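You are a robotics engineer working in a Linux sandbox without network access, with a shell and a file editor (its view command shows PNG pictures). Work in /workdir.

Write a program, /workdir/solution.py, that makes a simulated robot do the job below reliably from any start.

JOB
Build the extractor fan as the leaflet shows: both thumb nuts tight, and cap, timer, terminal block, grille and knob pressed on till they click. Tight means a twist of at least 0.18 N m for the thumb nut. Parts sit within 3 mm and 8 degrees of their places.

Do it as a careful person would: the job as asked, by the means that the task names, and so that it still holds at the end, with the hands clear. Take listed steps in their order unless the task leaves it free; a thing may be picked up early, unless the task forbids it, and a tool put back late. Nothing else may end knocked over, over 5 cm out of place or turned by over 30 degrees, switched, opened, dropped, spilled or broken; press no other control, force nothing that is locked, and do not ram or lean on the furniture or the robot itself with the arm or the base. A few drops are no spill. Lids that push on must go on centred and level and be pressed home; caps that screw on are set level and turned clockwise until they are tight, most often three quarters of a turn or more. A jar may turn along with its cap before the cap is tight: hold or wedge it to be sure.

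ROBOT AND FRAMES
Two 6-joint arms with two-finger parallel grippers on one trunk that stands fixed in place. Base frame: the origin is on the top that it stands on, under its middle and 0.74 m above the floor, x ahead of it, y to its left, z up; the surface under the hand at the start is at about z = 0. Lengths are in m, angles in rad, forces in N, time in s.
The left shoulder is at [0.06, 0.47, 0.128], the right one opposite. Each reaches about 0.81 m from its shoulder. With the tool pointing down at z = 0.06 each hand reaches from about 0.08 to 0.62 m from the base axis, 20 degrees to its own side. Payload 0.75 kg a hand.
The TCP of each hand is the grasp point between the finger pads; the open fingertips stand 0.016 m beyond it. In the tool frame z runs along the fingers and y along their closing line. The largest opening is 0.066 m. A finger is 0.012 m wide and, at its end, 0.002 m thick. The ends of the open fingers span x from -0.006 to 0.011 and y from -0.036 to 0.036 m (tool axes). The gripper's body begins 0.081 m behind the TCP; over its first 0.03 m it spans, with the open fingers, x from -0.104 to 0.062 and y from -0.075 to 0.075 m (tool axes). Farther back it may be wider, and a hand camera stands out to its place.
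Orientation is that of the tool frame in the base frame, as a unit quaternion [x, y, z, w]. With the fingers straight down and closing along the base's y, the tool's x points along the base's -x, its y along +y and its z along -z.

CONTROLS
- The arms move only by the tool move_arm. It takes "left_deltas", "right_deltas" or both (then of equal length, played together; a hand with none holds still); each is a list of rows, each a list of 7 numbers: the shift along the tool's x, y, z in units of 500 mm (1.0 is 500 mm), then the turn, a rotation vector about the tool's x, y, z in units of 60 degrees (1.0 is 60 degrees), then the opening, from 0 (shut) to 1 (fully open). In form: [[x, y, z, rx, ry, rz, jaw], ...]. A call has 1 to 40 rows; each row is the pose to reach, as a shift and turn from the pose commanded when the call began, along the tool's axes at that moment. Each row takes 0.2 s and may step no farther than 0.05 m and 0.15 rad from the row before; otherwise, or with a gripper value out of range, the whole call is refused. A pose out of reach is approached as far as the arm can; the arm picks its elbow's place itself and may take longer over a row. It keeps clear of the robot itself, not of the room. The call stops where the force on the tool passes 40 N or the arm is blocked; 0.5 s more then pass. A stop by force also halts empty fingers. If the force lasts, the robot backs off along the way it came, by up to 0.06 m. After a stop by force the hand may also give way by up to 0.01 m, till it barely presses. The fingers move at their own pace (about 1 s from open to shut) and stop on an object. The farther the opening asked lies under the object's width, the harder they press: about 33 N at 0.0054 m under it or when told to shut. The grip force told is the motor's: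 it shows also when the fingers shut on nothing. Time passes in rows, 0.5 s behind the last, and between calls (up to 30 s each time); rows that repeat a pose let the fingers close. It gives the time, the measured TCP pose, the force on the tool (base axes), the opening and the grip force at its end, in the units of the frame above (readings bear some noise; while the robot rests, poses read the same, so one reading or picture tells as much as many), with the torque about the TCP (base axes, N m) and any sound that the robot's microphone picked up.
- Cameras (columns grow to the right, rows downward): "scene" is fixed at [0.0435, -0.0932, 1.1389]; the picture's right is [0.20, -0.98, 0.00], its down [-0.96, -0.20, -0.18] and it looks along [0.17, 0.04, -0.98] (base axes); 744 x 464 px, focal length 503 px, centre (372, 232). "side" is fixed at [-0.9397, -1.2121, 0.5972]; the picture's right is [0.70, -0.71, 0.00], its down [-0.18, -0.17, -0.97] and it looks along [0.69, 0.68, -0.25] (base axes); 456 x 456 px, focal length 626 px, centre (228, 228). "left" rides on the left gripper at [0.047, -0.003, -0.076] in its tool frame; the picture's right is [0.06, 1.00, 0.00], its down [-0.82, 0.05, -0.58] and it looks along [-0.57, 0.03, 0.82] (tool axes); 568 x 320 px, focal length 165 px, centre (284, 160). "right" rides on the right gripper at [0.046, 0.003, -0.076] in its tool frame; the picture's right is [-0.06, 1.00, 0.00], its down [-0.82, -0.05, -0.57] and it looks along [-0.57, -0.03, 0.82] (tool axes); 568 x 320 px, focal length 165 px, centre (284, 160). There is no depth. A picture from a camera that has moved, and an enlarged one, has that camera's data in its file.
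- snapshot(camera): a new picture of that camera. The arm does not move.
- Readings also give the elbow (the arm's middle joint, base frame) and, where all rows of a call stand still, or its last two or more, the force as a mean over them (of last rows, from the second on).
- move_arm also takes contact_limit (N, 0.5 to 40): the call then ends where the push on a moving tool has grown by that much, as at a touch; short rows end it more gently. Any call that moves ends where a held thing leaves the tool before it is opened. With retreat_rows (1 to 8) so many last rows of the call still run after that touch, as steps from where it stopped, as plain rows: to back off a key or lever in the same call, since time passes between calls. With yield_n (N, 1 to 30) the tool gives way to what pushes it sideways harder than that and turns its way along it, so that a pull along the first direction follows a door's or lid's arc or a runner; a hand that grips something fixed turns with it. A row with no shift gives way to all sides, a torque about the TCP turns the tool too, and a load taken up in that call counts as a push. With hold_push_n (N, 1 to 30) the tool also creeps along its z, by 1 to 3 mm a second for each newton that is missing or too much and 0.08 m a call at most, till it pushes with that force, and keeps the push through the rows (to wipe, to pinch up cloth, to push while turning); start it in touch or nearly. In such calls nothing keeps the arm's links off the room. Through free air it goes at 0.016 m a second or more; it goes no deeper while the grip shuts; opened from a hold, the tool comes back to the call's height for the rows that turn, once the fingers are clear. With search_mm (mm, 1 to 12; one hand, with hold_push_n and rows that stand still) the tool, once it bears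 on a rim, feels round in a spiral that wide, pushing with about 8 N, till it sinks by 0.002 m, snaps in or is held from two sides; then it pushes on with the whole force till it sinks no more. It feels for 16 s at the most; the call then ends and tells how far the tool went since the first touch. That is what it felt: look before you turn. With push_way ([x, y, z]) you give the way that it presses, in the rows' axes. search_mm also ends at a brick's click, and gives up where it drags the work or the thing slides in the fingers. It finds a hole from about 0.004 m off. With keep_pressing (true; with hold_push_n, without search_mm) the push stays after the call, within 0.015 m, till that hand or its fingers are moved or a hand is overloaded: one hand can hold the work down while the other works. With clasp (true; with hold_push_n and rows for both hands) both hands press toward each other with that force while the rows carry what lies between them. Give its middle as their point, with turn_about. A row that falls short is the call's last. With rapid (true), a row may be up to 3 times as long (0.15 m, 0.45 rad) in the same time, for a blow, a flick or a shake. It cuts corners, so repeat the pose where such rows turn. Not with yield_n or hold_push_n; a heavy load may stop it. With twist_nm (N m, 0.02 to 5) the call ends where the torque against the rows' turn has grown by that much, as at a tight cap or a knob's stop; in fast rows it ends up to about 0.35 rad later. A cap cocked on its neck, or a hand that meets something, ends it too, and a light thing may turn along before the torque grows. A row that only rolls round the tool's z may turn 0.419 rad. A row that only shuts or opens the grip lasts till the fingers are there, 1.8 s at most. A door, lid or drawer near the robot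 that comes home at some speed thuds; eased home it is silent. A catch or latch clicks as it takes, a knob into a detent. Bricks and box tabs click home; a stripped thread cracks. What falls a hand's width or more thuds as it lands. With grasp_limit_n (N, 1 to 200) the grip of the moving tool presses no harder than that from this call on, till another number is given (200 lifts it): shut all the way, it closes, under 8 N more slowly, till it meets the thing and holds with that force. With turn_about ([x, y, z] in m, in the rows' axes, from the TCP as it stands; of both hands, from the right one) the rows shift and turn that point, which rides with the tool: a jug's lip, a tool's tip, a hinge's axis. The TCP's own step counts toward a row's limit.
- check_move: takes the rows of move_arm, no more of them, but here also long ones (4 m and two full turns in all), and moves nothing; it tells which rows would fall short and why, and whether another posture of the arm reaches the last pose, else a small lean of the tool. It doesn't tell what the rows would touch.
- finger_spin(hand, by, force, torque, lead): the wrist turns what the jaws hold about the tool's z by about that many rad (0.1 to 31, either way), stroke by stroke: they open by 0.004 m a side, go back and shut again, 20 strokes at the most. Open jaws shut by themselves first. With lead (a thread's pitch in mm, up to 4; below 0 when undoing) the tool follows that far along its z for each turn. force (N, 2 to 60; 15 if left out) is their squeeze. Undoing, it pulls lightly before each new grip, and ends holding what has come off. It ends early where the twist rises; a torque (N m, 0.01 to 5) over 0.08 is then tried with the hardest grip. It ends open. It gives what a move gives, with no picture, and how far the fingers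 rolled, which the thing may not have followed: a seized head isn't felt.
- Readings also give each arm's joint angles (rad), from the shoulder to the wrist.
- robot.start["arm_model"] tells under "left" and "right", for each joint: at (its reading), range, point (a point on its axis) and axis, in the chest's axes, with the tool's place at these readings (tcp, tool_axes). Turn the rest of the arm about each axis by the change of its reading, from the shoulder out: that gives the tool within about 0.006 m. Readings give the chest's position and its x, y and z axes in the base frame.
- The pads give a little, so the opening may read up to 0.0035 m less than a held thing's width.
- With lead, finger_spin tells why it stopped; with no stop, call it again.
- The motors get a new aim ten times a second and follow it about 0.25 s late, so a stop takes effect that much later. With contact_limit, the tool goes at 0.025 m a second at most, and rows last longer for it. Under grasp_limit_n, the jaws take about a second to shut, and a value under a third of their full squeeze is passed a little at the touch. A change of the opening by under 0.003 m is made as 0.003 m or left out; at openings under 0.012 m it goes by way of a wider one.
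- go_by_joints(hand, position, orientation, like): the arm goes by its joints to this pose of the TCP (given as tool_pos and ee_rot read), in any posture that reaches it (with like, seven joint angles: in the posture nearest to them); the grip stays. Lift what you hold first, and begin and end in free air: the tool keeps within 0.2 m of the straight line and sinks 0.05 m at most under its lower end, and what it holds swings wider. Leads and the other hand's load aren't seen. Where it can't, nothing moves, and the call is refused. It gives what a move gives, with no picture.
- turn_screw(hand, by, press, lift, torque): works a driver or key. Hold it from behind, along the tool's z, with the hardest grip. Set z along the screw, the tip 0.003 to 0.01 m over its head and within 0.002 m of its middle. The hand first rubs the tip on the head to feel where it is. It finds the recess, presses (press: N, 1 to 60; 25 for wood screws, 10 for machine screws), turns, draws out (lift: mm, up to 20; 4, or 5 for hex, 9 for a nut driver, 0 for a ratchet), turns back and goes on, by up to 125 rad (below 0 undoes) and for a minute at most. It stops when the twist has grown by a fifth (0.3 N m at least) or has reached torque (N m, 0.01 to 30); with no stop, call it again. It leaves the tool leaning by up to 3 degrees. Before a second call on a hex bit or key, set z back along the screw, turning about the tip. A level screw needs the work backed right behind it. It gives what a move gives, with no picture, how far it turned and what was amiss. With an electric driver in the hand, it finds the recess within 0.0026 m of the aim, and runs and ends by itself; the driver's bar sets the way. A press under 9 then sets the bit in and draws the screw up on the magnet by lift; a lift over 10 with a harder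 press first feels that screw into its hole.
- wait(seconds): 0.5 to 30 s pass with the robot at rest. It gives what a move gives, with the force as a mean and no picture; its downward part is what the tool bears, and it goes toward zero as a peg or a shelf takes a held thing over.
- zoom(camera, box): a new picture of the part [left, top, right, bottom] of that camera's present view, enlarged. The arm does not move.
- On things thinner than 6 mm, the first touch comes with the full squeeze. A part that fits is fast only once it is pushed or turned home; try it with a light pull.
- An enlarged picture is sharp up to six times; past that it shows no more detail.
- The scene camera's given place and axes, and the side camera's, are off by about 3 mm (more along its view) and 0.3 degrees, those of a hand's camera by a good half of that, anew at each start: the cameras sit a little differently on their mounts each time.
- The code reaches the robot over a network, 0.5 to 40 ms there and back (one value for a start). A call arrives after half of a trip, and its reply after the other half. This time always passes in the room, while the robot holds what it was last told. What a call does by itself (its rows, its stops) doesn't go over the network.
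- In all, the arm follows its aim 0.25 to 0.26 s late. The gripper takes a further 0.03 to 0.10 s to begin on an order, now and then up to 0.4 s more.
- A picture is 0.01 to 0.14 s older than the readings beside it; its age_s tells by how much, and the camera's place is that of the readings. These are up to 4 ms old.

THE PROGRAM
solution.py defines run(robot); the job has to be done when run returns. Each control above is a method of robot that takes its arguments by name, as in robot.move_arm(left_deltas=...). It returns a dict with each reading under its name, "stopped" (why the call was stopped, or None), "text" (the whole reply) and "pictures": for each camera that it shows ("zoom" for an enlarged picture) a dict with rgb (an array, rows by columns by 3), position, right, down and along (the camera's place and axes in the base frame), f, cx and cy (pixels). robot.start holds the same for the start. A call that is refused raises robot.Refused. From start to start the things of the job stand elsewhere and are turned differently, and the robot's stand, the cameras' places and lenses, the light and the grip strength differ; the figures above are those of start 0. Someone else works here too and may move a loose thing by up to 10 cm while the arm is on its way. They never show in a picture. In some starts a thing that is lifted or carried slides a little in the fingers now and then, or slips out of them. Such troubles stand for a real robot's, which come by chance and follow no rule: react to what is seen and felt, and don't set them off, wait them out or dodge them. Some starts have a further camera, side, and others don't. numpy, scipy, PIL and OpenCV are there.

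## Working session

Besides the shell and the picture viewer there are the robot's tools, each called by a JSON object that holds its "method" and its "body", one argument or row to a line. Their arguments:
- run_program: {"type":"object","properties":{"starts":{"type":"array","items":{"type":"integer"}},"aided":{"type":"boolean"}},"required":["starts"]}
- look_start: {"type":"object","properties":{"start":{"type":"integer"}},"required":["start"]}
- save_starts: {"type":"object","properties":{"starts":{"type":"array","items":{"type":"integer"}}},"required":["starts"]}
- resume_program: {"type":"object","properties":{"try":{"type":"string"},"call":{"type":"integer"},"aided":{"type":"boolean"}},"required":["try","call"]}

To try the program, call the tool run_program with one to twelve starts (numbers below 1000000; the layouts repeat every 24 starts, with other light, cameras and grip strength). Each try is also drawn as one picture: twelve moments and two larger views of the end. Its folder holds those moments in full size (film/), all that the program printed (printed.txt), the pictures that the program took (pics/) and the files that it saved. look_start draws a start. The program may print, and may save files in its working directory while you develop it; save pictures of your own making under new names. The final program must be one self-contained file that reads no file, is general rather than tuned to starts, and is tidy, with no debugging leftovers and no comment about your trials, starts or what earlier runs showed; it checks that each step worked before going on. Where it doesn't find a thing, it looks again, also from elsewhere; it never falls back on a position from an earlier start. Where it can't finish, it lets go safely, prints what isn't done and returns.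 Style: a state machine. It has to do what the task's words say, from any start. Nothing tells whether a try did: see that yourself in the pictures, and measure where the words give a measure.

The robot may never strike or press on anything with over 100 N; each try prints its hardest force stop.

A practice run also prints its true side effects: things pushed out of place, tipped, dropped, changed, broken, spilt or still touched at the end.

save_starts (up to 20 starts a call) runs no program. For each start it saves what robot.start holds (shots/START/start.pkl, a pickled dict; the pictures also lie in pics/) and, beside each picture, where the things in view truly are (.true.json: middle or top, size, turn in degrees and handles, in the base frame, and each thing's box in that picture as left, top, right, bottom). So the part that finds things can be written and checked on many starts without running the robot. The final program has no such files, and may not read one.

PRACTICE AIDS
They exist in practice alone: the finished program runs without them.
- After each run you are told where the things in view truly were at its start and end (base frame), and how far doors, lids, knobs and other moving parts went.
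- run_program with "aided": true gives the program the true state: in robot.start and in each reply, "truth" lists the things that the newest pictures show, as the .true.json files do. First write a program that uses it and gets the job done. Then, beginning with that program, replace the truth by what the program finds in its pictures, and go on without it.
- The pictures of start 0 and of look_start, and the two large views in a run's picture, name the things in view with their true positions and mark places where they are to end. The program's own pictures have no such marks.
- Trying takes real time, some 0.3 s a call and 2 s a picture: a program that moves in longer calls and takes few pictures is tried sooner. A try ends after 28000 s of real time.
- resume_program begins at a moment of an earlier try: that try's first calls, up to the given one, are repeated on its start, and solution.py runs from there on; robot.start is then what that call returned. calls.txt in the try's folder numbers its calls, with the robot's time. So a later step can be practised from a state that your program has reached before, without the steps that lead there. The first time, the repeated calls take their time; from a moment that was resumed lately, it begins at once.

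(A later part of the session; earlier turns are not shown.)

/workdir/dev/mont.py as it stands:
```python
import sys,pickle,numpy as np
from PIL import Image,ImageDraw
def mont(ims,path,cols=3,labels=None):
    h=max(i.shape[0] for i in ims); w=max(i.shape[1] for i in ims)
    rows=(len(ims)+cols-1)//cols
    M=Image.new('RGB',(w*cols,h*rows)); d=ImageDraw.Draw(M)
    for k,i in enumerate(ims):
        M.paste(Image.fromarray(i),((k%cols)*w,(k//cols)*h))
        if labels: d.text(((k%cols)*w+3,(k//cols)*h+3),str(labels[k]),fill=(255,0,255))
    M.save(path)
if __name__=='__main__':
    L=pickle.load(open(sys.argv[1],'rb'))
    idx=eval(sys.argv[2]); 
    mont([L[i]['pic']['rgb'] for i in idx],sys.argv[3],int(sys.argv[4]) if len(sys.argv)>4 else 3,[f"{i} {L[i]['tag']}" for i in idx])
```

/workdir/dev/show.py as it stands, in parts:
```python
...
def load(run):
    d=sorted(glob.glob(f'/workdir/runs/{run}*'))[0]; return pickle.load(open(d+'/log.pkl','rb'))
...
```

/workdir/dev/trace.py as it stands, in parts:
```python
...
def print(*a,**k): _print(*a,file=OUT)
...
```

{"method": "run_program", "body": {
  "starts": [3012,3013,3014,3015,3016,3017,3018,3019,3020,3021,3022,3023]
}}

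```text
start 3012: the program ran to its end; ended at 1560 s after 944 calls; force stops 0; side effects: none; picture: runs/058_start3012/film.png
truly, at the start (base frame, m): fan back plate middle [0.402, 0.086, 0.04], turned -88.0 degrees; fan motor middle [0.416, 0.322, 0.03], turned 89.0 degrees; impeller middle [0.403, 0.428, 0.014], turned -89.0 degrees; capacitor middle [0.282, 0.351, 0.023], turned -87.0 degrees; fan hood middle [0.4, -0.175, 0.047], turned -90.0 degrees; filter pad middle [0.258, -0.24, 0.013], turned -90.0 degrees; spinner cap middle [0.365, 0.33, 0.011], turned -90.0 degrees; timer module middle [0.318, 0.259, 0.017], turned -64.0 degrees; terminal block middle [0.196, 0.357, 0.008], turned 77.0 degrees; thumb nut middle [0.167, -0.093, 0.008], turned -117.0 degrees; thumb nut middle [0.162, -0.206, 0.008], turned 20.0 degrees; round grille middle [0.279, 0.421, 0.022], turned -90.0 degrees; timer knob middle [0.188, 0.491, 0.007], turned 106.0 degrees; purple face cloth middle [0.347, -0.433, 0.018], its own corners [[0.353, -0.424, 0.003], [0.462, -0.379, 0.003], [0.301, -0.505, 0.003], [0.203, -0.389, 0.004]], 34% lying open; bathroom cleaner spray middle [0.437, -0.722, 0.25], turned -8.0 degrees; green parts tray middle [0.345, 0.355, 0.006], turned -90.0 degrees
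truly, at the end (base frame, m): fan back plate middle [0.283, 0.098, 0.04], turned 177.0 degrees; fan motor middle [0.307, 0.097, 0.031], turned 52.0 degrees; impeller middle [0.307, 0.097, 0.039], turned -141.0 degrees; capacitor middle [0.217, 0.105, 0.024], turned -125.0 degrees; fan hood middle [0.283, 0.098, 0.047], turned 177.0 degrees; filter pad middle [0.306, 0.097, 0.075], turned -38.0 degrees; spinner cap middle [0.307, 0.097, 0.055], turned -123.0 degrees; timer module middle [0.215, 0.059, 0.021], turned -4.0 degrees; terminal block middle [0.219, 0.135, 0.019], turned 176.0 degrees; thumb nut middle [0.362, 0.032, 0.074], turned 99.0 degrees; thumb nut middle [0.205, 0.165, 0.074], turned -107.0 degrees; round grille middle [0.307, 0.096, 0.085], turned -138.0 degrees; timer knob middle [0.229, 0.065, 0.089], turned 24.0 degrees; purple face cloth middle [0.347, -0.433, 0.018], its own corners [[0.353, -0.424, 0.003], [0.462, -0.379, 0.003], [0.301, -0.505, 0.003], [0.203, -0.389, 0.004]], 34% lying open; green parts tray middle [0.345, 0.355, 0.006], turned -90.0 degrees; bathroom cleaner spray middle [0.437, -0.722, 0.25], turned -8.0 degrees
back plate: in place
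motor: in place
impeller: in place
cap: in place
terminal block: in place
capacitor: in place
timer: in place
hood: in place
thumb nut: in place
thumb nut: in place
filter pad: in place
knob: in place
grille: in place

start 3013: the program ran to its end; ended at 1610 s after 981 calls; force stops 0; side effects: none; picture: runs/058_start3013/film.png
truly, at the start (base frame, m): fan back plate middle [0.376, 0.084, 0.04], turned 23.0 degrees; fan motor middle [0.42, 0.28, 0.03], turned -90.0 degrees; impeller middle [0.403, 0.413, 0.014], turned -90.0 degrees; capacitor middle [0.271, 0.321, 0.023], turned -178.0 degrees; fan hood middle [0.4, -0.175, 0.047], turned -90.0 degrees; filter pad middle [0.258, -0.24, 0.013], turned -90.0 degrees; spinner cap middle [0.351, 0.244, 0.011], turned -81.0 degrees; timer module middle [0.43, 0.332, 0.017], turned -10.0 degrees; terminal block middle [0.203, 0.331, 0.008], turned -111.0 degrees; thumb nut middle [0.165, -0.214, 0.008], turned 54.0 degrees; thumb nut middle [0.272, -0.106, 0.012], turned 14.0 degrees; round grille middle [0.279, 0.421, 0.022], turned -90.0 degrees; timer knob middle [0.315, 0.335, 0.011], turned -90.0 degrees; blue parts tray middle [0.35, -0.175, 0.006], turned -90.0 degrees; green parts tray middle [0.345, 0.355, 0.006], turned -90.0 degrees; leaflet middle [0.625, 0.09, 0.133], turned -90.0 degrees
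truly, at the end (base frame, m): fan back plate middle [0.278, 0.101, 0.04], turned 179.0 degrees; fan motor middle [0.302, 0.101, 0.031], turned -104.0 degrees; impeller middle [0.302, 0.101, 0.039], turned -139.0 degrees; capacitor middle [0.212, 0.105, 0.024], turned 159.0 degrees; fan hood middle [0.278, 0.101, 0.047], turned 179.0 degrees; filter pad middle [0.302, 0.1, 0.075], turned -27.0 degrees; spinner cap middle [0.302, 0.101, 0.055], turned -57.0 degrees; timer module middle [0.211, 0.06, 0.021], turned -1.0 degrees; terminal block middle [0.213, 0.136, 0.019], turned 179.0 degrees; thumb nut middle [0.198, 0.165, 0.074], turned -72.0 degrees; thumb nut middle [0.359, 0.038, 0.074], turned 139.0 degrees; round grille middle [0.302, 0.1, 0.085], turned -141.0 degrees; timer knob middle [0.225, 0.066, 0.089], turned -134.0 degrees; purple face cloth middle [0.347, -0.433, 0.018], its own corners [[0.353, -0.424, 0.003], [0.462, -0.379, 0.003], [0.301, -0.505, 0.003], [0.203, -0.389, 0.004]], 34% lying open; green parts tray middle [0.345, 0.355, 0.006], turned -90.0 degrees; bathroom cleaner spray middle [0.437, -0.722, 0.25], turned -8.0 degrees
back plate: in place
motor: in place
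impeller: in place
cap: in place
terminal block: in place
capacitor: in place
timer: in place
hood: in place
thumb nut: in place
thumb nut: in place
filter pad: in place
knob: in place
grille: in place

start 3014: the program ran to its end; ended at 1497 s after 942 calls; force stops 0; side effects: none; picture: runs/058_start3014/film.png
truly, at the start (base frame, m): fan back plate middle [0.299, 0.087, 0.04], turned 94.0 degrees; fan motor middle [0.431, 0.288, 0.03], turned -89.0 degrees; impeller middle [0.412, 0.421, 0.014], turned -89.0 degrees; capacitor middle [0.276, 0.277, 0.023], turned -89.0 degrees; fan hood middle [0.408, -0.173, 0.047], turned -89.0 degrees; filter pad middle [0.268, -0.241, 0.013], turned -89.0 degrees; spinner cap middle [0.426, 0.348, 0.011], turned 171.0 degrees; timer module middle [0.351, 0.278, 0.02], turned -89.0 degrees; terminal block middle [0.26, 0.316, 0.012], turned 42.0 degrees; thumb nut middle [0.296, -0.082, 0.012], turned -84.0 degrees; thumb nut middle [0.187, -0.067, 0.008], turned 102.0 degrees; round grille middle [0.288, 0.428, 0.022], turned -89.0 degrees; timer knob middle [0.32, 0.355, 0.011], turned 90.0 degrees; purple face cloth middle [0.347, -0.433, 0.018], its own corners [[0.353, -0.424, 0.003], [0.462, -0.379, 0.003], [0.301, -0.505, 0.003], [0.203, -0.389, 0.004]], 34% lying open; bathroom cleaner spray middle [0.437, -0.722, 0.25], turned -8.0 degrees; green parts tray middle [0.355, 0.363, 0.006], turned -89.0 degrees
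truly, at the end (base frame, m): fan back plate middle [0.28, 0.108, 0.04], turned -178.0 degrees; fan motor middle [0.303, 0.109, 0.031], turned -117.0 degrees; impeller middle [0.303, 0.109, 0.039], turned -134.0 degrees; capacitor middle [0.214, 0.108, 0.024], turned -110.0 degrees; fan hood middle [0.279, 0.107, 0.047], turned -178.0 degrees; filter pad middle [0.303, 0.108, 0.075], turned -52.0 degrees; spinner cap middle [0.303, 0.109, 0.055], turned 136.0 degrees; timer module middle [0.215, 0.063, 0.021], turned -178.0 degrees; terminal block middle [0.213, 0.139, 0.019], turned -178.0 degrees; thumb nut middle [0.363, 0.048, 0.074], turned -128.0 degrees; thumb nut middle [0.196, 0.168, 0.074], turned 83.0 degrees; round grille middle [0.303, 0.108, 0.085], turned -131.0 degrees; timer knob middle [0.228, 0.07, 0.089], turned 46.0 degrees; purple face cloth middle [0.347, -0.433, 0.018], its own corners [[0.353, -0.424, 0.003], [0.462, -0.379, 0.003], [0.301, -0.505, 0.003], [0.203, -0.389, 0.004]], 34% lying open; green parts tray middle [0.355, 0.363, 0.006], turned -89.0 degrees; bathroom cleaner spray middle [0.437, -0.722, 0.25], turned -8.0 degrees
back plate: in place
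motor: in place
impeller: in place
cap: in place
terminal block: in place
capacitor: in place
timer: in place
hood: in place
thumb nut: in place
thumb nut: in place
filter pad: in place
knob: in place
grille: in place

start 3015: the program ran to its end; ended at 1457 s after 879 calls; force stops 0; side effects: none; picture: runs/058_start3015/film.png
truly, at the start (base frame, m): fan back plate middle [0.412, 0.098, 0.04], turned -86.0 degrees; fan motor middle [0.42, 0.28, 0.03], turned -90.0 degrees; impeller middle [0.403, 0.413, 0.014], turned -90.0 degrees; capacitor middle [0.265, 0.27, 0.023], turned -90.0 degrees; fan hood middle [0.4, -0.175, 0.047], turned -90.0 degrees; filter pad middle [0.258, -0.24, 0.013], turned -90.0 degrees; spinner cap middle [0.365, 0.33, 0.011], turned -90.0 degrees; timer module middle [0.34, 0.27, 0.02], turned -90.0 degrees; terminal block middle [0.179, 0.278, 0.008], turned 136.0 degrees; thumb nut middle [0.166, -0.21, 0.008], turned 49.0 degrees; thumb nut middle [0.165, -0.076, 0.008], turned -7.0 degrees; round grille middle [0.287, 0.387, 0.022], turned -45.0 degrees; timer knob middle [0.307, 0.491, 0.007], turned 58.0 degrees; purple face cloth middle [0.347, -0.433, 0.018], its own corners [[0.353, -0.424, 0.003], [0.462, -0.379, 0.003], [0.301, -0.505, 0.003], [0.203, -0.389, 0.004]], 34% lying open; bathroom cleaner spray middle [0.437, -0.722, 0.25], turned -8.0 degrees; sanitiser spray middle [0.308, -0.731, 0.25], turned -5.0 degrees
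truly, at the end (base frame, m): fan back plate middle [0.277, 0.112, 0.04], turned -178.0 degrees; fan motor middle [0.3, 0.113, 0.031], turned -118.0 degrees; impeller middle [0.3, 0.112, 0.039], turned -132.0 degrees; capacitor middle [0.211, 0.112, 0.024], turned -114.0 degrees; fan hood middle [0.276, 0.111, 0.047], turned -178.0 degrees; filter pad middle [0.3, 0.113, 0.075], turned -39.0 degrees; spinner cap middle [0.3, 0.113, 0.055], turned -123.0 degrees; timer module middle [0.212, 0.067, 0.021], turned -178.0 degrees; terminal block middle [0.21, 0.143, 0.019], turned -178.0 degrees; thumb nut middle [0.36, 0.052, 0.074], turned -72.0 degrees; thumb nut middle [0.193, 0.172, 0.074], turned -139.0 degrees; round grille middle [0.3, 0.112, 0.085], turned -87.0 degrees; timer knob middle [0.225, 0.074, 0.089], turned 77.0 degrees; purple face cloth middle [0.347, -0.433, 0.018], its own corners [[0.353, -0.424, 0.003], [0.462, -0.379, 0.003], [0.301, -0.505, 0.003], [0.203, -0.389, 0.004]], 34% lying open; green parts tray middle [0.345, 0.355, 0.006], turned -90.0 degrees; bathroom cleaner spray middle [0.437, -0.722, 0.25], turned -8.0 degrees
back plate: in place
motor: in place
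impeller: in place
cap: in place
terminal block: in place
capacitor: in place
timer: in place
hood: in place
thumb nut: in place
thumb nut: it is not where it was seen
thumb nut: in place
filter pad: in place
knob: in place
grille: in place

start 3016: the program ran to its end; ended at 1574 s after 958 calls; force stops 0; side effects: none; picture: runs/058_start3016/film.png
truly, at the start (base frame, m): fan back plate middle [0.383, 0.075, 0.04], turned 170.0 degrees; fan motor middle [0.42, 0.28, 0.03], turned -90.0 degrees; impeller middle [0.403, 0.413, 0.014], turned -90.0 degrees; capacitor middle [0.181, 0.283, 0.019], turned 151.0 degrees; fan hood middle [0.4, -0.175, 0.047], turned -90.0 degrees; filter pad middle [0.258, -0.24, 0.013], turned -90.0 degrees; spinner cap middle [0.375, 0.337, 0.011], turned 167.0 degrees; timer module middle [0.331, 0.259, 0.017], turned -60.0 degrees; terminal block middle [0.243, 0.329, 0.012], turned -86.0 degrees; thumb nut middle [0.165, -0.148, 0.008], turned 122.0 degrees; thumb nut middle [0.156, -0.209, 0.008], turned -17.0 degrees; round grille middle [0.279, 0.421, 0.022], turned -90.0 degrees; timer knob middle [0.199, 0.382, 0.007], turned 129.0 degrees; purple face cloth middle [0.347, -0.433, 0.018], its own corners [[0.353, -0.424, 0.003], [0.462, -0.379, 0.003], [0.301, -0.505, 0.003], [0.203, -0.389, 0.004]], 34% lying open; bathroom cleaner spray middle [0.437, -0.722, 0.25], turned -8.0 degrees; sanitiser spray middle [0.308, -0.731, 0.25], turned -5.0 degrees
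truly, at the end (base frame, m): fan back plate middle [0.276, 0.103, 0.04], turned 178.0 degrees; fan motor middle [0.3, 0.102, 0.031], turned -108.0 degrees; impeller middle [0.3, 0.103, 0.039], turned -139.0 degrees; capacitor middle [0.21, 0.107, 0.024], turned 139.0 degrees; fan hood middle [0.276, 0.102, 0.047], turned 178.0 degrees; filter pad middle [0.3, 0.102, 0.075], turned -19.0 degrees; spinner cap middle [0.3, 0.102, 0.055], turned 133.0 degrees; timer module middle [0.209, 0.062, 0.021], turned 179.0 degrees; terminal block middle [0.211, 0.138, 0.019], turned 178.0 degrees; thumb nut middle [0.356, 0.039, 0.074], turned 71.0 degrees; thumb nut middle [0.196, 0.167, 0.074], turned -159.0 degrees; round grille middle [0.3, 0.102, 0.085], turned -123.0 degrees; timer knob middle [0.223, 0.068, 0.089], turned 101.0 degrees; purple face cloth middle [0.347, -0.433, 0.018], its own corners [[0.353, -0.424, 0.003], [0.462, -0.379, 0.003], [0.301, -0.505, 0.003], [0.203, -0.389, 0.004]], 34% lying open; green parts tray middle [0.345, 0.355, 0.006], turned -90.0 degrees; bathroom cleaner spray middle [0.437, -0.722, 0.25], turned -8.0 degrees
back plate: in place
motor: in place
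impeller: in place
cap: in place
terminal block: in place
capacitor: in place
timer: in place
hood: in place
thumb nut: in place
thumb nut: in place
filter pad: in place
knob: in place
grille: in place

start 3017: the program ran to its end; ended at 1542 s after 935 calls; force stops 0; side effects: none; picture: runs/058_start3017/film.png
truly, at the start (base frame, m): fan back plate middle [0.34, 0.087, 0.04], turned -95.0 degrees; fan motor middle [0.42, 0.28, 0.03], turned -90.0 degrees; impeller middle [0.403, 0.413, 0.014], turned -90.0 degrees; capacitor middle [0.259, 0.258, 0.023], turned -60.0 degrees; fan hood middle [0.41, -0.166, 0.047], turned -86.0 degrees; filter pad middle [0.273, -0.241, 0.013], turned -86.0 degrees; spinner cap middle [0.394, 0.336, 0.011], turned 175.0 degrees; timer module middle [0.324, 0.263, 0.017], turned -79.0 degrees; terminal block middle [0.195, 0.336, 0.008], turned -97.0 degrees; thumb nut middle [0.277, -0.124, 0.012], turned -163.0 degrees; thumb nut middle [0.176, -0.126, 0.008], turned -84.0 degrees; round grille middle [0.286, 0.412, 0.022], turned 88.0 degrees; timer knob middle [0.315, 0.335, 0.011], turned -90.0 degrees; purple face cloth middle [0.347, -0.433, 0.018], its own corners [[0.353, -0.424, 0.003], [0.462, -0.379, 0.003], [0.301, -0.505, 0.003], [0.203, -0.389, 0.004]], 34% lying open; bathroom cleaner spray middle [0.437, -0.722, 0.25], turned -8.0 degrees; sanitiser spray middle [0.308, -0.731, 0.25], turned -5.0 degrees
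truly, at the end (base frame, m): fan back plate middle [0.276, 0.099, 0.04], turned -180.0 degrees; fan motor middle [0.299, 0.099, 0.031], turned -123.0 degrees; impeller middle [0.299, 0.099, 0.039], turned -130.0 degrees; capacitor middle [0.21, 0.101, 0.024], turned -84.0 degrees; fan hood middle [0.276, 0.098, 0.047], turned -180.0 degrees; filter pad middle [0.3, 0.098, 0.075], turned -31.0 degrees; spinner cap middle [0.299, 0.099, 0.055], turned 149.0 degrees; timer module middle [0.21, 0.055, 0.021], turned -180.0 degrees; terminal block middle [0.21, 0.131, 0.019], turned -180.0 degrees; thumb nut middle [0.358, 0.037, 0.074], turned 125.0 degrees; thumb nut middle [0.193, 0.16, 0.074], turned 161.0 degrees; round grille middle [0.3, 0.098, 0.085], turned 45.0 degrees; timer knob middle [0.224, 0.062, 0.089], turned -136.0 degrees; purple face cloth middle [0.347, -0.433, 0.018], its own corners [[0.353, -0.424, 0.003], [0.462, -0.379, 0.003], [0.301, -0.505, 0.003], [0.203, -0.389, 0.004]], 34% lying open; green parts tray middle [0.345, 0.355, 0.006], turned -90.0 degrees; bathroom cleaner spray middle [0.437, -0.722, 0.25], turned -8.0 degrees
back plate: in place
motor: in place
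impeller: in place
cap: in place
terminal block: in place
capacitor: in place
timer: in place
hood: in place
thumb nut: in place
thumb nut: in place
filter pad: in place
knob: in place
grille: in place

start 3018: the program ran to its end; ended at 1571 s after 978 calls; force stops 0; side effects: none; picture: runs/058_start3018/film.png
truly, at the start (base frame, m): fan back plate middle [0.288, 0.105, 0.04], turned -90.0 degrees; fan motor middle [0.42, 0.28, 0.03], turned -90.0 degrees; impeller middle [0.388, 0.417, 0.014], turned -84.0 degrees; capacitor middle [0.249, 0.325, 0.023], turned 75.0 degrees; fan hood middle [0.392, -0.178, 0.047], turned -89.0 degrees; filter pad middle [0.251, -0.245, 0.013], turned -89.0 degrees; spinner cap middle [0.365, 0.33, 0.011], turned -90.0 degrees; timer module middle [0.329, 0.279, 0.017], turned -62.0 degrees; terminal block middle [0.198, 0.291, 0.008], turned -82.0 degrees; thumb nut middle [0.275, -0.094, 0.012], turned 125.0 degrees; thumb nut middle [0.154, -0.174, 0.008], turned -4.0 degrees; round grille middle [0.279, 0.421, 0.022], turned -90.0 degrees; timer knob middle [0.329, 0.335, 0.011], turned -170.0 degrees; purple face cloth middle [0.347, -0.433, 0.018], its own corners [[0.353, -0.424, 0.003], [0.462, -0.379, 0.003], [0.301, -0.505, 0.003], [0.203, -0.389, 0.004]], 34% lying open; bathroom cleaner spray middle [0.437, -0.722, 0.25], turned -8.0 degrees; sanitiser spray middle [0.308, -0.731, 0.25], turned -5.0 degrees
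truly, at the end (base frame, m): fan back plate middle [0.276, 0.102, 0.04], turned -180.0 degrees; fan motor middle [0.3, 0.102, 0.031], turned -116.0 degrees; impeller middle [0.3, 0.102, 0.039], turned -178.0 degrees; capacitor middle [0.21, 0.104, 0.024], turned 50.0 degrees; fan hood middle [0.276, 0.101, 0.047], turned -180.0 degrees; filter pad middle [0.3, 0.102, 0.075], turned -51.0 degrees; spinner cap middle [0.3, 0.102, 0.055], turned -116.0 degrees; timer module middle [0.21, 0.059, 0.021], turned 0.0 degrees; terminal block middle [0.21, 0.135, 0.019], turned -180.0 degrees; thumb nut middle [0.358, 0.04, 0.074], turned 50.0 degrees; thumb nut middle [0.194, 0.164, 0.074], turned -139.0 degrees; round grille middle [0.3, 0.101, 0.085], turned -132.0 degrees; timer knob middle [0.224, 0.065, 0.089], turned 148.0 degrees; purple face cloth middle [0.347, -0.433, 0.018], its own corners [[0.353, -0.424, 0.003], [0.462, -0.379, 0.003], [0.301, -0.505, 0.003], [0.203, -0.389, 0.004]], 34% lying open; green parts tray middle [0.345, 0.355, 0.006], turned -90.0 degrees; bathroom cleaner spray middle [0.437, -0.722, 0.25], turned -8.0 degrees
back plate: in place
motor: in place
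impeller: the impeller is not where it was
impeller: in place
cap: in place
terminal block: in place
capacitor: in place
timer: in place
hood: in place
thumb nut: in place
thumb nut: in place
filter pad: in place
knob: in place
grille: in place

start 3019: the program ran to its end; ended at 1580 s after 974 calls; force stops 0; side effects: none; picture: runs/058_start3019/film.png
truly, at the start (base frame, m): fan back plate middle [0.359, 0.073, 0.04], turned -9.0 degrees; fan motor middle [0.42, 0.28, 0.03], turned -90.0 degrees; impeller middle [0.403, 0.413, 0.014], turned -90.0 degrees; capacitor middle [0.258, 0.325, 0.023], turned 132.0 degrees; fan hood middle [0.4, -0.175, 0.047], turned -90.0 degrees; filter pad middle [0.258, -0.24, 0.013], turned -90.0 degrees; spinner cap middle [0.454, 0.329, 0.011], turned -133.0 degrees; timer module middle [0.354, 0.262, 0.017], turned -47.0 degrees; terminal block middle [0.179, 0.32, 0.008], turned 3.0 degrees; thumb nut middle [0.171, -0.071, 0.008], turned -25.0 degrees; thumb nut middle [0.186, -0.147, 0.008], turned 126.0 degrees; round grille middle [0.279, 0.421, 0.022], turned -90.0 degrees; timer knob middle [0.326, 0.345, 0.011], turned 13.0 degrees; purple face cloth middle [0.347, -0.433, 0.018], its own corners [[0.353, -0.424, 0.003], [0.462, -0.379, 0.003], [0.301, -0.505, 0.003], [0.203, -0.389, 0.004]], 34% lying open; bathroom cleaner spray middle [0.437, -0.722, 0.25], turned -8.0 degrees; green parts tray middle [0.345, 0.355, 0.006], turned -90.0 degrees
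truly, at the end (base frame, m): fan back plate middle [0.287, 0.099, 0.04], turned -180.0 degrees; fan motor middle [0.311, 0.099, 0.031], turned -124.0 degrees; impeller middle [0.31, 0.099, 0.039], turned -141.0 degrees; capacitor middle [0.22, 0.101, 0.024], turned 110.0 degrees; fan hood middle [0.286, 0.098, 0.047], turned -180.0 degrees; filter pad middle [0.31, 0.097, 0.075], turned -48.0 degrees; timer module middle [0.221, 0.056, 0.021], turned 180.0 degrees; terminal block middle [0.22, 0.132, 0.019], turned 180.0 degrees; thumb nut middle [0.204, 0.161, 0.074], turned 177.0 degrees; thumb nut middle [0.369, 0.037, 0.074], turned 116.0 degrees; round grille middle [0.31, 0.098, 0.085], turned -138.0 degrees; timer knob middle [0.234, 0.062, 0.089], turned -32.0 degrees; purple face cloth middle [0.347, -0.433, 0.018], its own corners [[0.353, -0.424, 0.003], [0.462, -0.379, 0.003], [0.301, -0.505, 0.003], [0.203, -0.389, 0.004]], 34% lying open; green parts tray middle [0.345, 0.355, 0.006], turned -90.0 degrees; bathroom cleaner spray middle [0.437, -0.722, 0.25], turned -8.0 degrees; sanitiser spray middle [0.308, -0.731, 0.25], turned -5.0 degrees
truly, parts that move: brown carton back bottom flap turns from 90 (shut) to 0 (open) degrees: 0 at the start, 0 to 0 on the way, 0 at the end
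back plate: in place
motor: in place
impeller: in place
cap: the cap is not where it was
cap: in place
terminal block: in place
capacitor: in place
timer: in place
hood: in place
thumb nut: in place
thumb nut: in place
filter pad: in place
knob: in place
grille: in place

start 3020: the program ran to its end; ended at 1548 s after 947 calls; force stops 0; side effects: none; picture: runs/058_start3020/film.png
truly, at the start (base frame, m): fan back plate middle [0.307, 0.078, 0.04], turned -91.0 degrees; fan motor middle [0.428, 0.256, 0.03], turned -99.0 degrees; impeller middle [0.431, 0.39, 0.014], turned -99.0 degrees; capacitor middle [0.274, 0.269, 0.023], turned -99.0 degrees; fan hood middle [0.4, -0.175, 0.047], turned -90.0 degrees; filter pad middle [0.258, -0.24, 0.013], turned -90.0 degrees; spinner cap middle [0.438, 0.311, 0.011], turned 149.0 degrees; timer module middle [0.346, 0.242, 0.017], turned -69.0 degrees; terminal block middle [0.199, 0.261, 0.008], turned -114.0 degrees; thumb nut middle [0.168, -0.077, 0.008], turned -38.0 degrees; thumb nut middle [0.263, -0.09, 0.012], turned 114.0 degrees; round grille middle [0.294, 0.424, 0.022], turned 52.0 degrees; timer knob middle [0.319, 0.342, 0.011], turned -20.0 degrees; purple face cloth middle [0.347, -0.433, 0.018], its own corners [[0.353, -0.424, 0.003], [0.462, -0.379, 0.003], [0.301, -0.505, 0.003], [0.203, -0.389, 0.004]], 34% lying open; bathroom cleaner spray middle [0.437, -0.722, 0.25], turned -8.0 degrees; sanitiser spray middle [0.308, -0.731, 0.25], turned -5.0 degrees
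truly, at the end (base frame, m): fan back plate middle [0.268, 0.106, 0.04], turned 179.0 degrees; fan motor middle [0.292, 0.106, 0.031], turned -118.0 degrees; impeller middle [0.292, 0.106, 0.039], turned -147.0 degrees; capacitor middle [0.202, 0.109, 0.024], turned -124.0 degrees; fan hood middle [0.269, 0.106, 0.047], turned 179.0 degrees; filter pad middle [0.293, 0.105, 0.075], turned -29.0 degrees; spinner cap middle [0.292, 0.106, 0.055], turned 137.0 degrees; timer module middle [0.201, 0.064, 0.021], turned 179.0 degrees; terminal block middle [0.203, 0.14, 0.019], turned -1.0 degrees; thumb nut middle [0.187, 0.169, 0.074], turned -140.0 degrees; thumb nut middle [0.349, 0.043, 0.074], turned -15.0 degrees; round grille middle [0.293, 0.105, 0.085], turned 17.0 degrees; timer knob middle [0.216, 0.07, 0.089], turned -55.0 degrees; purple face cloth middle [0.347, -0.433, 0.018], its own corners [[0.353, -0.424, 0.003], [0.462, -0.379, 0.003], [0.301, -0.505, 0.003], [0.203, -0.389, 0.004]], 34% lying open; green parts tray middle [0.365, 0.341, 0.006], turned -99.0 degrees; sanitiser spray middle [0.308, -0.731, 0.25], turned -5.0 degrees
back plate: stopped in row 7 (left hand): the held thing left the tool; the commanded pose is now the measured one
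back plate: in place
motor: in place
impeller: in place
cap: in place
terminal block: in place
capacitor: in place
timer: in place
hood: in place
thumb nut: in place
thumb nut: in place
filter pad: in place
knob: in place
grille: in place

start 3021: the program ran to its end; ended at 1593 s after 998 calls; force stops 0; side effects: none; picture: runs/058_start3021/film.png
truly, at the start (base frame, m): fan back plate middle [0.273, 0.1, 0.04], turned -165.0 degrees; fan motor middle [0.429, 0.291, 0.03], turned -92.0 degrees; impeller middle [0.415, 0.425, 0.014], turned -91.0 degrees; capacitor middle [0.187, 0.33, 0.019], turned 97.0 degrees; fan hood middle [0.373, -0.175, 0.047], turned -99.0 degrees; filter pad middle [0.223, -0.217, 0.013], turned -99.0 degrees; spinner cap middle [0.394, 0.342, 0.011], turned -125.0 degrees; timer module middle [0.327, 0.271, 0.017], turned -70.0 degrees; terminal block middle [0.164, 0.246, 0.008], turned 75.0 degrees; thumb nut middle [0.22, -0.069, 0.012], turned -150.0 degrees; thumb nut middle [0.27, -0.066, 0.012], turned 142.0 degrees; round grille middle [0.291, 0.436, 0.022], turned -91.0 degrees; timer knob middle [0.196, 0.406, 0.007], turned 100.0 degrees; blue parts tray middle [0.324, -0.167, 0.006], turned -99.0 degrees; green parts tray middle [0.356, 0.368, 0.006], turned -91.0 degrees; leaflet middle [0.624, 0.087, 0.133], turned -89.0 degrees
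truly, at the end (base frame, m): fan back plate middle [0.283, 0.106, 0.04], turned -178.0 degrees; fan motor middle [0.307, 0.107, 0.031], turned -123.0 degrees; impeller middle [0.306, 0.107, 0.039], turned -148.0 degrees; capacitor middle [0.217, 0.106, 0.024], turned 73.0 degrees; fan hood middle [0.284, 0.106, 0.047], turned -178.0 degrees; filter pad middle [0.307, 0.106, 0.075], turned -49.0 degrees; spinner cap middle [0.307, 0.107, 0.055], turned -170.0 degrees; timer module middle [0.218, 0.061, 0.021], turned 2.0 degrees; terminal block middle [0.216, 0.137, 0.019], turned -178.0 degrees; thumb nut middle [0.199, 0.166, 0.074], turned 155.0 degrees; thumb nut middle [0.367, 0.047, 0.074], turned 25.0 degrees; round grille middle [0.308, 0.106, 0.085], turned -138.0 degrees; timer knob middle [0.233, 0.068, 0.089], turned 60.0 degrees; purple face cloth middle [0.347, -0.433, 0.018], its own corners [[0.353, -0.424, 0.003], [0.462, -0.379, 0.003], [0.301, -0.505, 0.003], [0.203, -0.389, 0.004]], 34% lying open; green parts tray middle [0.356, 0.368, 0.006], turned -91.0 degrees; bathroom cleaner spray middle [0.437, -0.722, 0.25], turned -8.0 degrees
back plate: in place
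motor: in place
impeller: in place
cap: in place
terminal block: in place
capacitor: in place
timer: in place
hood: in place
thumb nut: in place
thumb nut: in place
filter pad: in place
knob: in place
grille: in place

start 3022: the program ran to its end; ended at 1536 s after 928 calls; force stops 0; side effects: none; picture: runs/058_start3022/film.png
truly, at the start (base frame, m): fan back plate middle [0.305, 0.074, 0.04], turned 171.0 degrees; fan motor middle [0.42, 0.28, 0.03], turned -90.0 degrees; impeller middle [0.403, 0.413, 0.014], turned -90.0 degrees; capacitor middle [0.184, 0.305, 0.019], turned 96.0 degrees; fan hood middle [0.405, -0.169, 0.047], turned -85.0 degrees; filter pad middle [0.269, -0.246, 0.013], turned -85.0 degrees; spinner cap middle [0.405, 0.34, 0.011], turned -125.0 degrees; timer module middle [0.361, 0.279, 0.017], turned -31.0 degrees; terminal block middle [0.238, 0.283, 0.012], turned -170.0 degrees; thumb nut middle [0.29, -0.159, 0.012], turned 41.0 degrees; thumb nut middle [0.15, -0.079, 0.008], turned -102.0 degrees; round grille middle [0.265, 0.43, 0.022], turned -59.0 degrees; timer knob middle [0.315, 0.335, 0.011], turned -90.0 degrees; purple face cloth middle [0.347, -0.433, 0.018], its own corners [[0.353, -0.424, 0.003], [0.462, -0.379, 0.003], [0.301, -0.505, 0.003], [0.203, -0.389, 0.004]], 34% lying open; bathroom cleaner spray middle [0.437, -0.722, 0.25], turned -8.0 degrees; sanitiser spray middle [0.308, -0.731, 0.25], turned -5.0 degrees
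truly, at the end (base frame, m): fan back plate middle [0.272, 0.1, 0.04], turned 179.0 degrees; fan motor middle [0.296, 0.1, 0.031], turned -118.0 degrees; impeller middle [0.296, 0.1, 0.039], turned -137.0 degrees; capacitor middle [0.206, 0.104, 0.024], turned 64.0 degrees; fan hood middle [0.271, 0.1, 0.047], turned 179.0 degrees; filter pad middle [0.296, 0.1, 0.075], turned -52.0 degrees; timer module middle [0.205, 0.059, 0.021], turned 179.0 degrees; terminal block middle [0.207, 0.135, 0.019], turned 179.0 degrees; thumb nut middle [0.353, 0.037, 0.074], turned 0.0 degrees; thumb nut middle [0.191, 0.164, 0.074], turned -81.0 degrees; round grille middle [0.295, 0.099, 0.085], turned -105.0 degrees; timer knob middle [0.219, 0.065, 0.089], turned -134.0 degrees; purple face cloth middle [0.347, -0.433, 0.018], its own corners [[0.353, -0.424, 0.003], [0.462, -0.379, 0.003], [0.301, -0.505, 0.003], [0.203, -0.389, 0.004]], 34% lying open; green parts tray middle [0.345, 0.355, 0.006], turned -90.0 degrees; bathroom cleaner spray middle [0.437, -0.722, 0.25], turned -8.0 degrees; sanitiser spray middle [0.308, -0.731, 0.25], turned -5.0 degrees
back plate: in place
motor: in place
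impeller: in place
cap: in place
terminal block: in place
capacitor: in place
timer: in place
hood: in place
thumb nut: in place
thumb nut: in place
filter pad: in place
knob: in place
grille: in place

start 3023: the program ran to its end; ended at 1655 s after 1029 calls; force stops 0; side effects: none; picture: runs/058_start3023/film.png
truly, at the start (base frame, m): fan back plate middle [0.32, 0.077, 0.04], turned 164.0 degrees; fan motor middle [0.421, 0.28, 0.03], turned -97.0 degrees; impeller middle [0.42, 0.414, 0.014], turned -97.0 degrees; capacitor middle [0.182, 0.265, 0.019], turned 35.0 degrees; fan hood middle [0.4, -0.175, 0.047], turned -90.0 degrees; filter pad middle [0.258, -0.24, 0.013], turned -90.0 degrees; spinner cap middle [0.438, 0.335, 0.011], turned -161.0 degrees; timer module middle [0.354, 0.263, 0.017], turned -25.0 degrees; terminal block middle [0.257, 0.36, 0.012], turned -170.0 degrees; thumb nut middle [0.224, -0.112, 0.012], turned 59.0 degrees; thumb nut middle [0.173, -0.196, 0.008], turned 31.0 degrees; round grille middle [0.154, 0.342, 0.018], turned 172.0 degrees; timer knob middle [0.282, 0.447, 0.011], turned -153.0 degrees; purple face cloth middle [0.347, -0.433, 0.018], its own corners [[0.353, -0.424, 0.003], [0.462, -0.379, 0.003], [0.301, -0.505, 0.003], [0.203, -0.389, 0.004]], 34% lying open; bathroom cleaner spray middle [0.437, -0.722, 0.25], turned -8.0 degrees; sanitiser spray middle [0.308, -0.731, 0.25], turned -5.0 degrees
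truly, at the end (base frame, m): fan back plate middle [0.271, 0.1, 0.04], turned 179.0 degrees; fan motor middle [0.295, 0.1, 0.031], turned -133.0 degrees; impeller middle [0.295, 0.101, 0.039], turned -148.0 degrees; capacitor middle [0.205, 0.104, 0.024], turned 19.0 degrees; fan hood middle [0.271, 0.1, 0.047], turned 179.0 degrees; filter pad middle [0.295, 0.098, 0.075], turned -70.0 degrees; spinner cap middle [0.295, 0.1, 0.055], turned 155.0 degrees; timer module middle [0.204, 0.059, 0.021], turned -2.0 degrees; terminal block middle [0.206, 0.135, 0.019], turned 179.0 degrees; thumb nut middle [0.352, 0.036, 0.074], turned 43.0 degrees; thumb nut middle [0.191, 0.164, 0.074], turned -83.0 degrees; round grille middle [0.295, 0.099, 0.085], turned 154.0 degrees; timer knob middle [0.218, 0.065, 0.089], turned 149.0 degrees; purple face cloth middle [0.347, -0.433, 0.018], its own corners [[0.353, -0.424, 0.003], [0.462, -0.379, 0.003], [0.301, -0.505, 0.003], [0.203, -0.389, 0.004]], 34% lying open; green parts tray middle [0.356, 0.363, 0.006], turned -97.0 degrees; bathroom cleaner spray middle [0.437, -0.722, 0.25], turned -8.0 degrees
back plate: in place
motor: in place
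impeller: in place
cap: in place
terminal block: in place
capacitor: in place
timer: in place
hood: in place
thumb nut: in place
thumb nut: in place
filter pad: in place
knob: in place
grille: in place
```

```bash
cd /workdir; md5sum solution.py runs/058_start3023/solution.py runs/057_start3000/solution.py; python - <<'P'
import glob,sys,numpy as np
from PIL import Image
sys.path[:0]=['dev']
from mont import mont
ds=sorted(glob.glob('runs/05[78]_*'))
print(Image.open(ds[0]+'/film.png').size, Image.open(sorted(glob.glob(ds[0]+'/film/*'))[-1]).size)
import os
print(os.listdir(ds[2]+'/pics')[:10], len(os.listdir(ds[2]+'/pics')))
P
```

```text
5e490ec0a7c9e8c0cae5c89b93b0d550  solution.py
5e490ec0a7c9e8c0cae5c89b93b0d550  runs/058_start3023/solution.py
5e490ec0a7c9e8c0cae5c89b93b0d550  runs/057_start3000/solution.py
(1280, 1000) (640, 400)
['831_zoom.json', '944_zoom.png', '477_zoom.json', '403_right.json', '411_zoom.json', '903_zoom.json', '969_zoom.json', '184_zoom.png', '212_zoom.png', '954_zoom.json'] 446
```

View /workdir/runs/058_start3020/film.png

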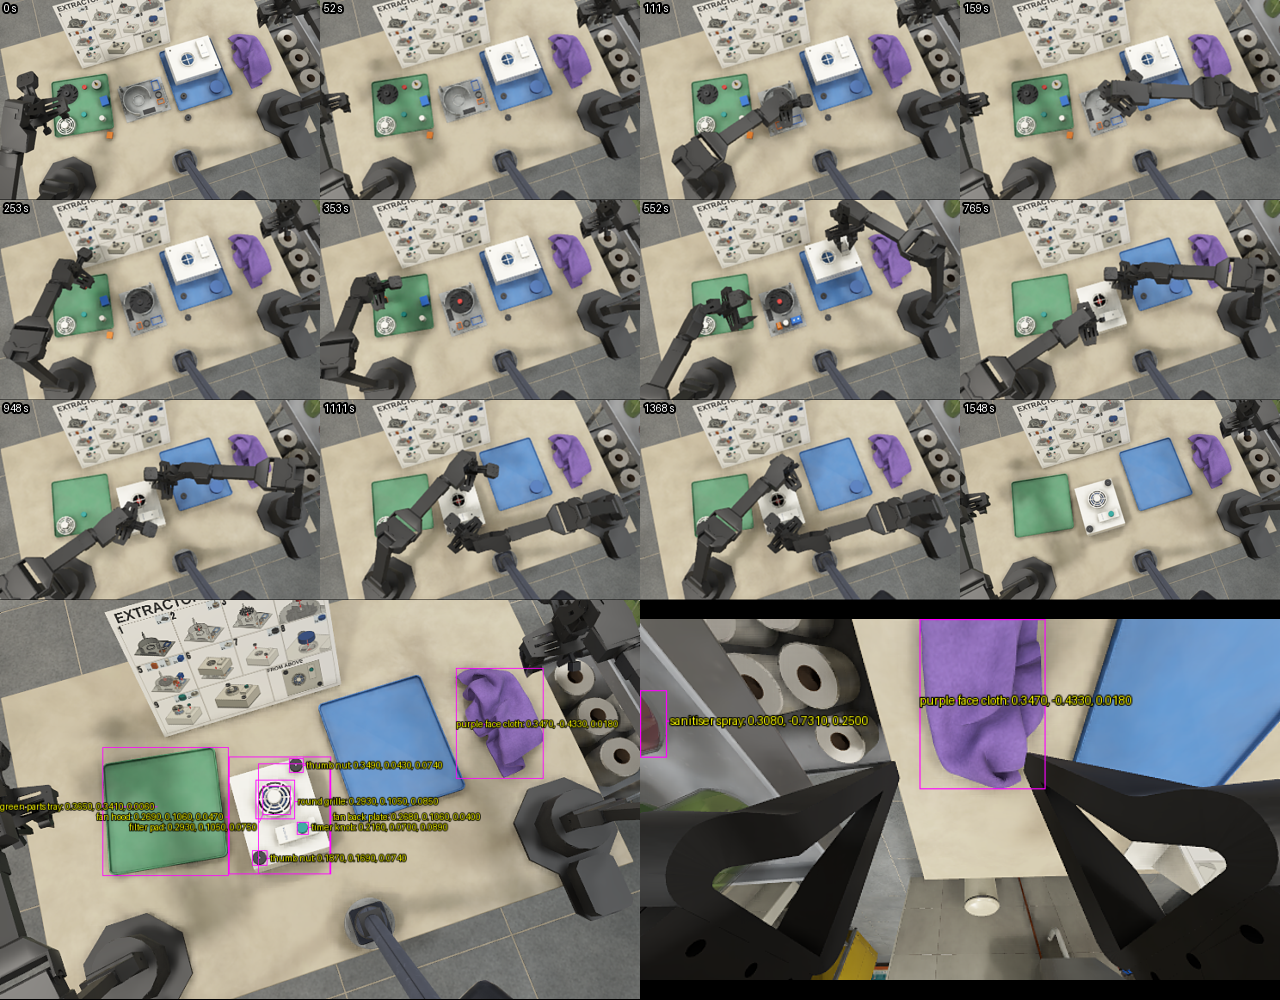

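```bash
cd /workdir; python - <<'P'
import glob,sys,json,re,numpy as np,cv2
from PIL import Image
sys.path[:0]=['dev']
from mont import mont
ds=sorted(glob.glob('runs/05[78]_*'))
ims=[np.array(Image.open(sorted(glob.glob(d+'/film/*'))[-1]).convert('RGB'))[70:330,70:500] for d in ds]
mont([cv2.resize(i,None,fx=.8,fy=.8,interpolation=cv2.INTER_AREA) for i in ims],'pics/ends.png',5,[d[-4:] for d in ds])
# last scene picture in which the inside shows
out=[];lab=[]
for s in (3002,3003,3007,3010,3019,3022):
    d=[x for x in ds if x.endswith(str(s))][0]; best=None
    for j in sorted(glob.glob(d+'/pics/*.json'),key=lambda p:int(p.split('/')[-1].split('_')[0])):
        if 'true' in j: continue
        m=json.load(open(j))
        pos=m.get('position')
        if pos is None or pos[2]>.6: continue
        im=np.array(Image.open(j[:-5]+'.png').convert('RGB')); h=cv2.cvtColor(im,cv2.COLOR_RGB2HSV).astype(int)
        red=(((h[...,0]<5)|(h[...,0]>175))&(h[...,1]>130)&(h[...,2]>90)).sum(); org=((h[...,0]>8)&(h[...,0]<17)&(h[...,1]>150)&(h[...,2]>120)).sum()
        if red>60 and org>120 and pos[1]>-.05: best=(im,j.split('/')[-1])
    out.append(best[0]); lab.append(f'{s} {best[1]}')
mont(out,'pics/inside.png',3,lab)
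P
```

```text
(no output)
```

View /workdir/pics/ends.png

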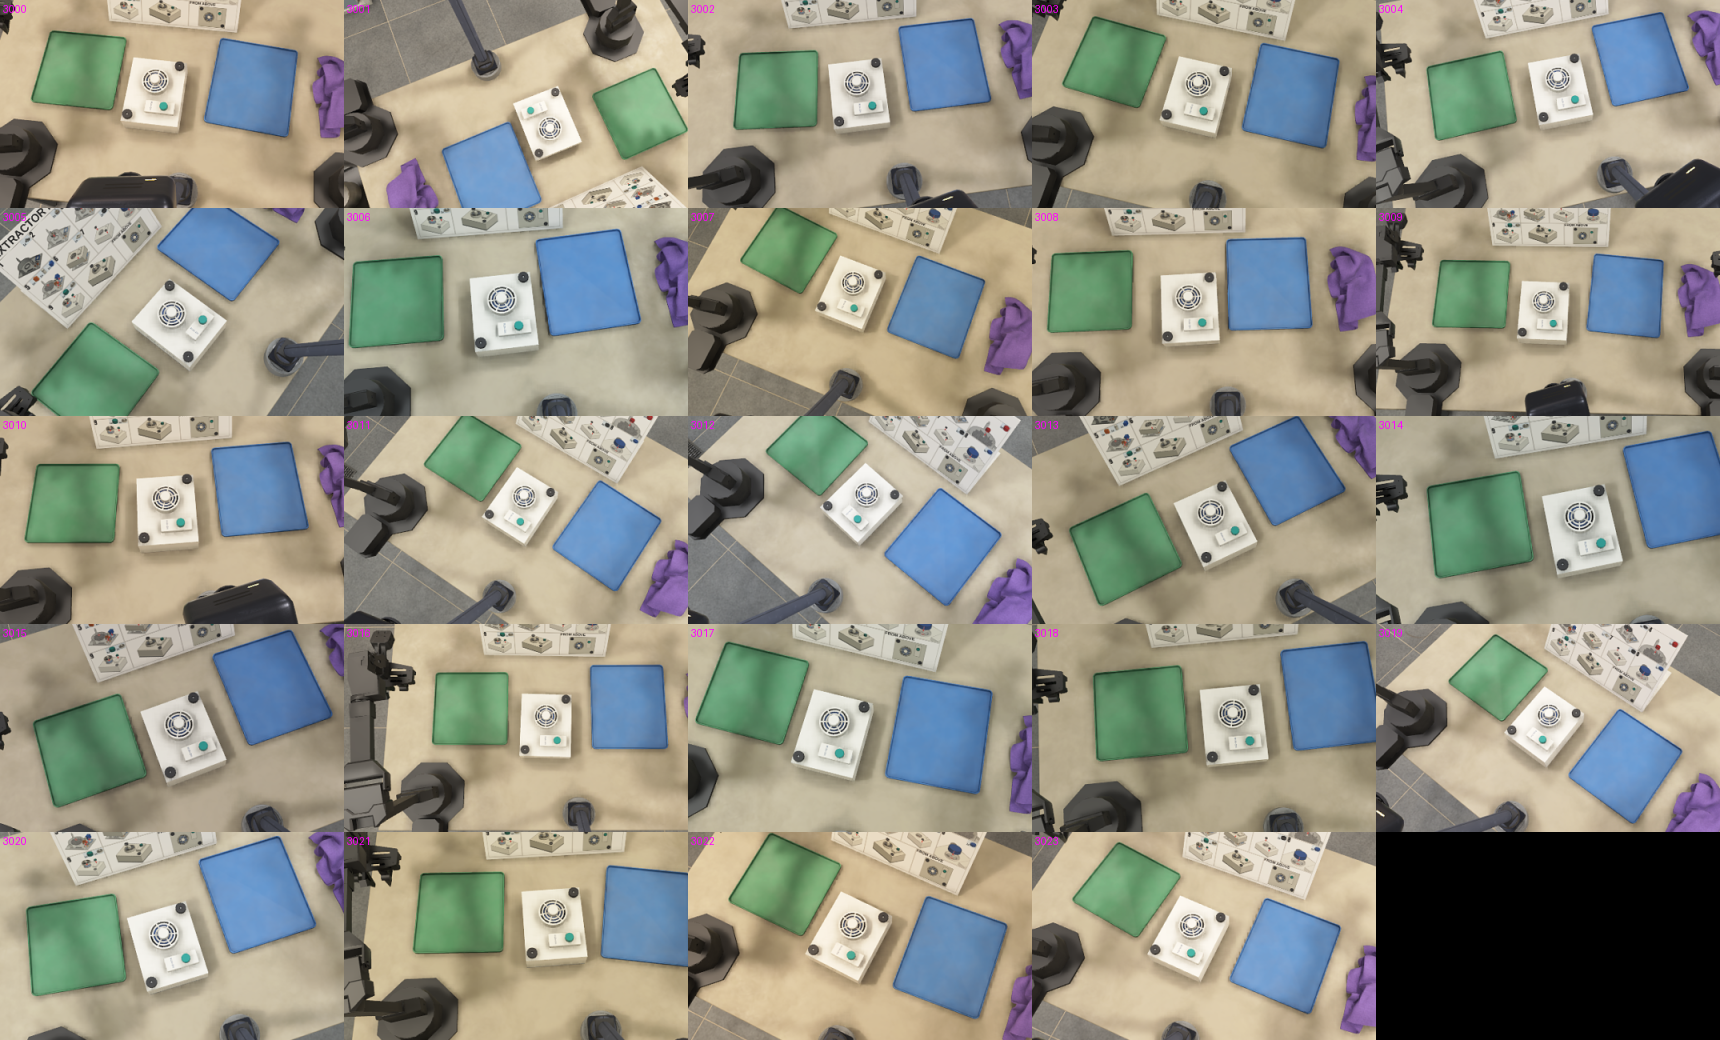

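View /workdir/pics/inside.png

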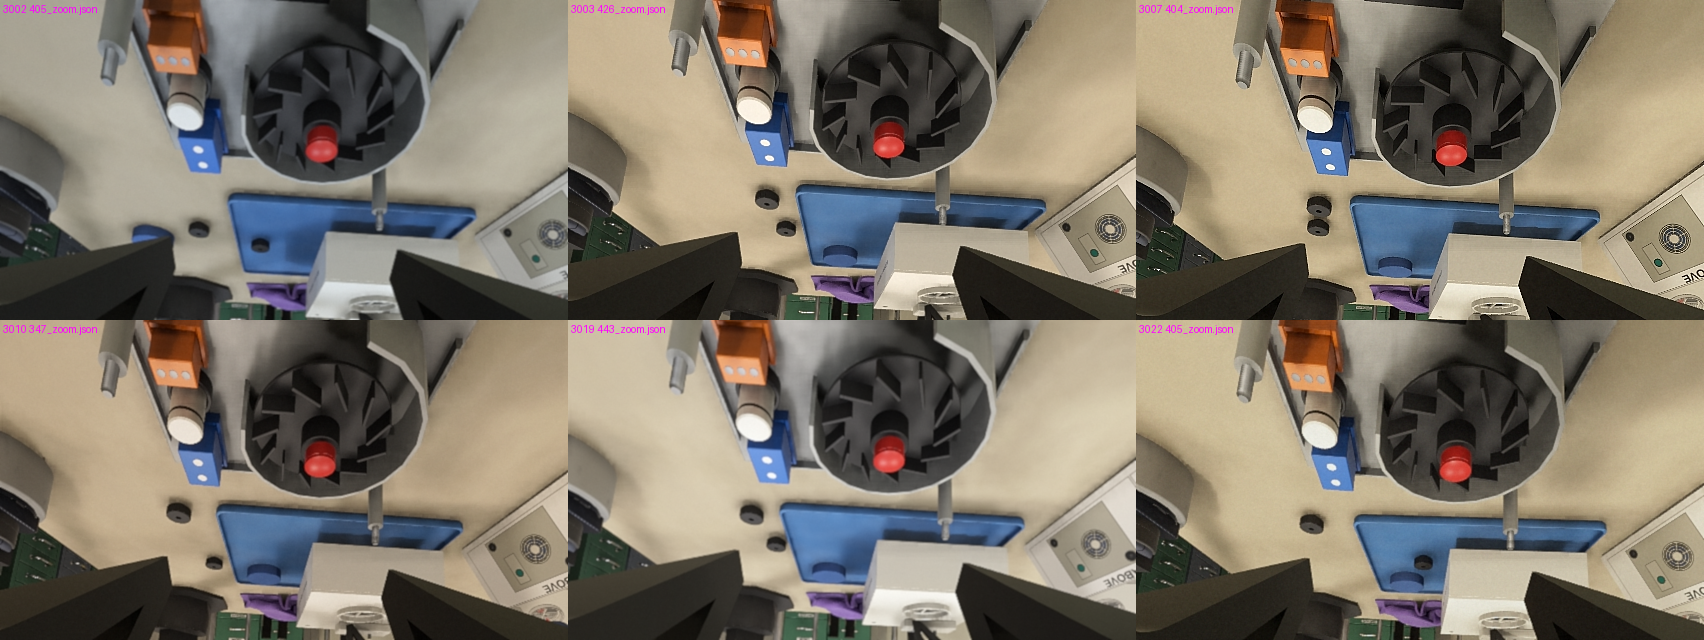

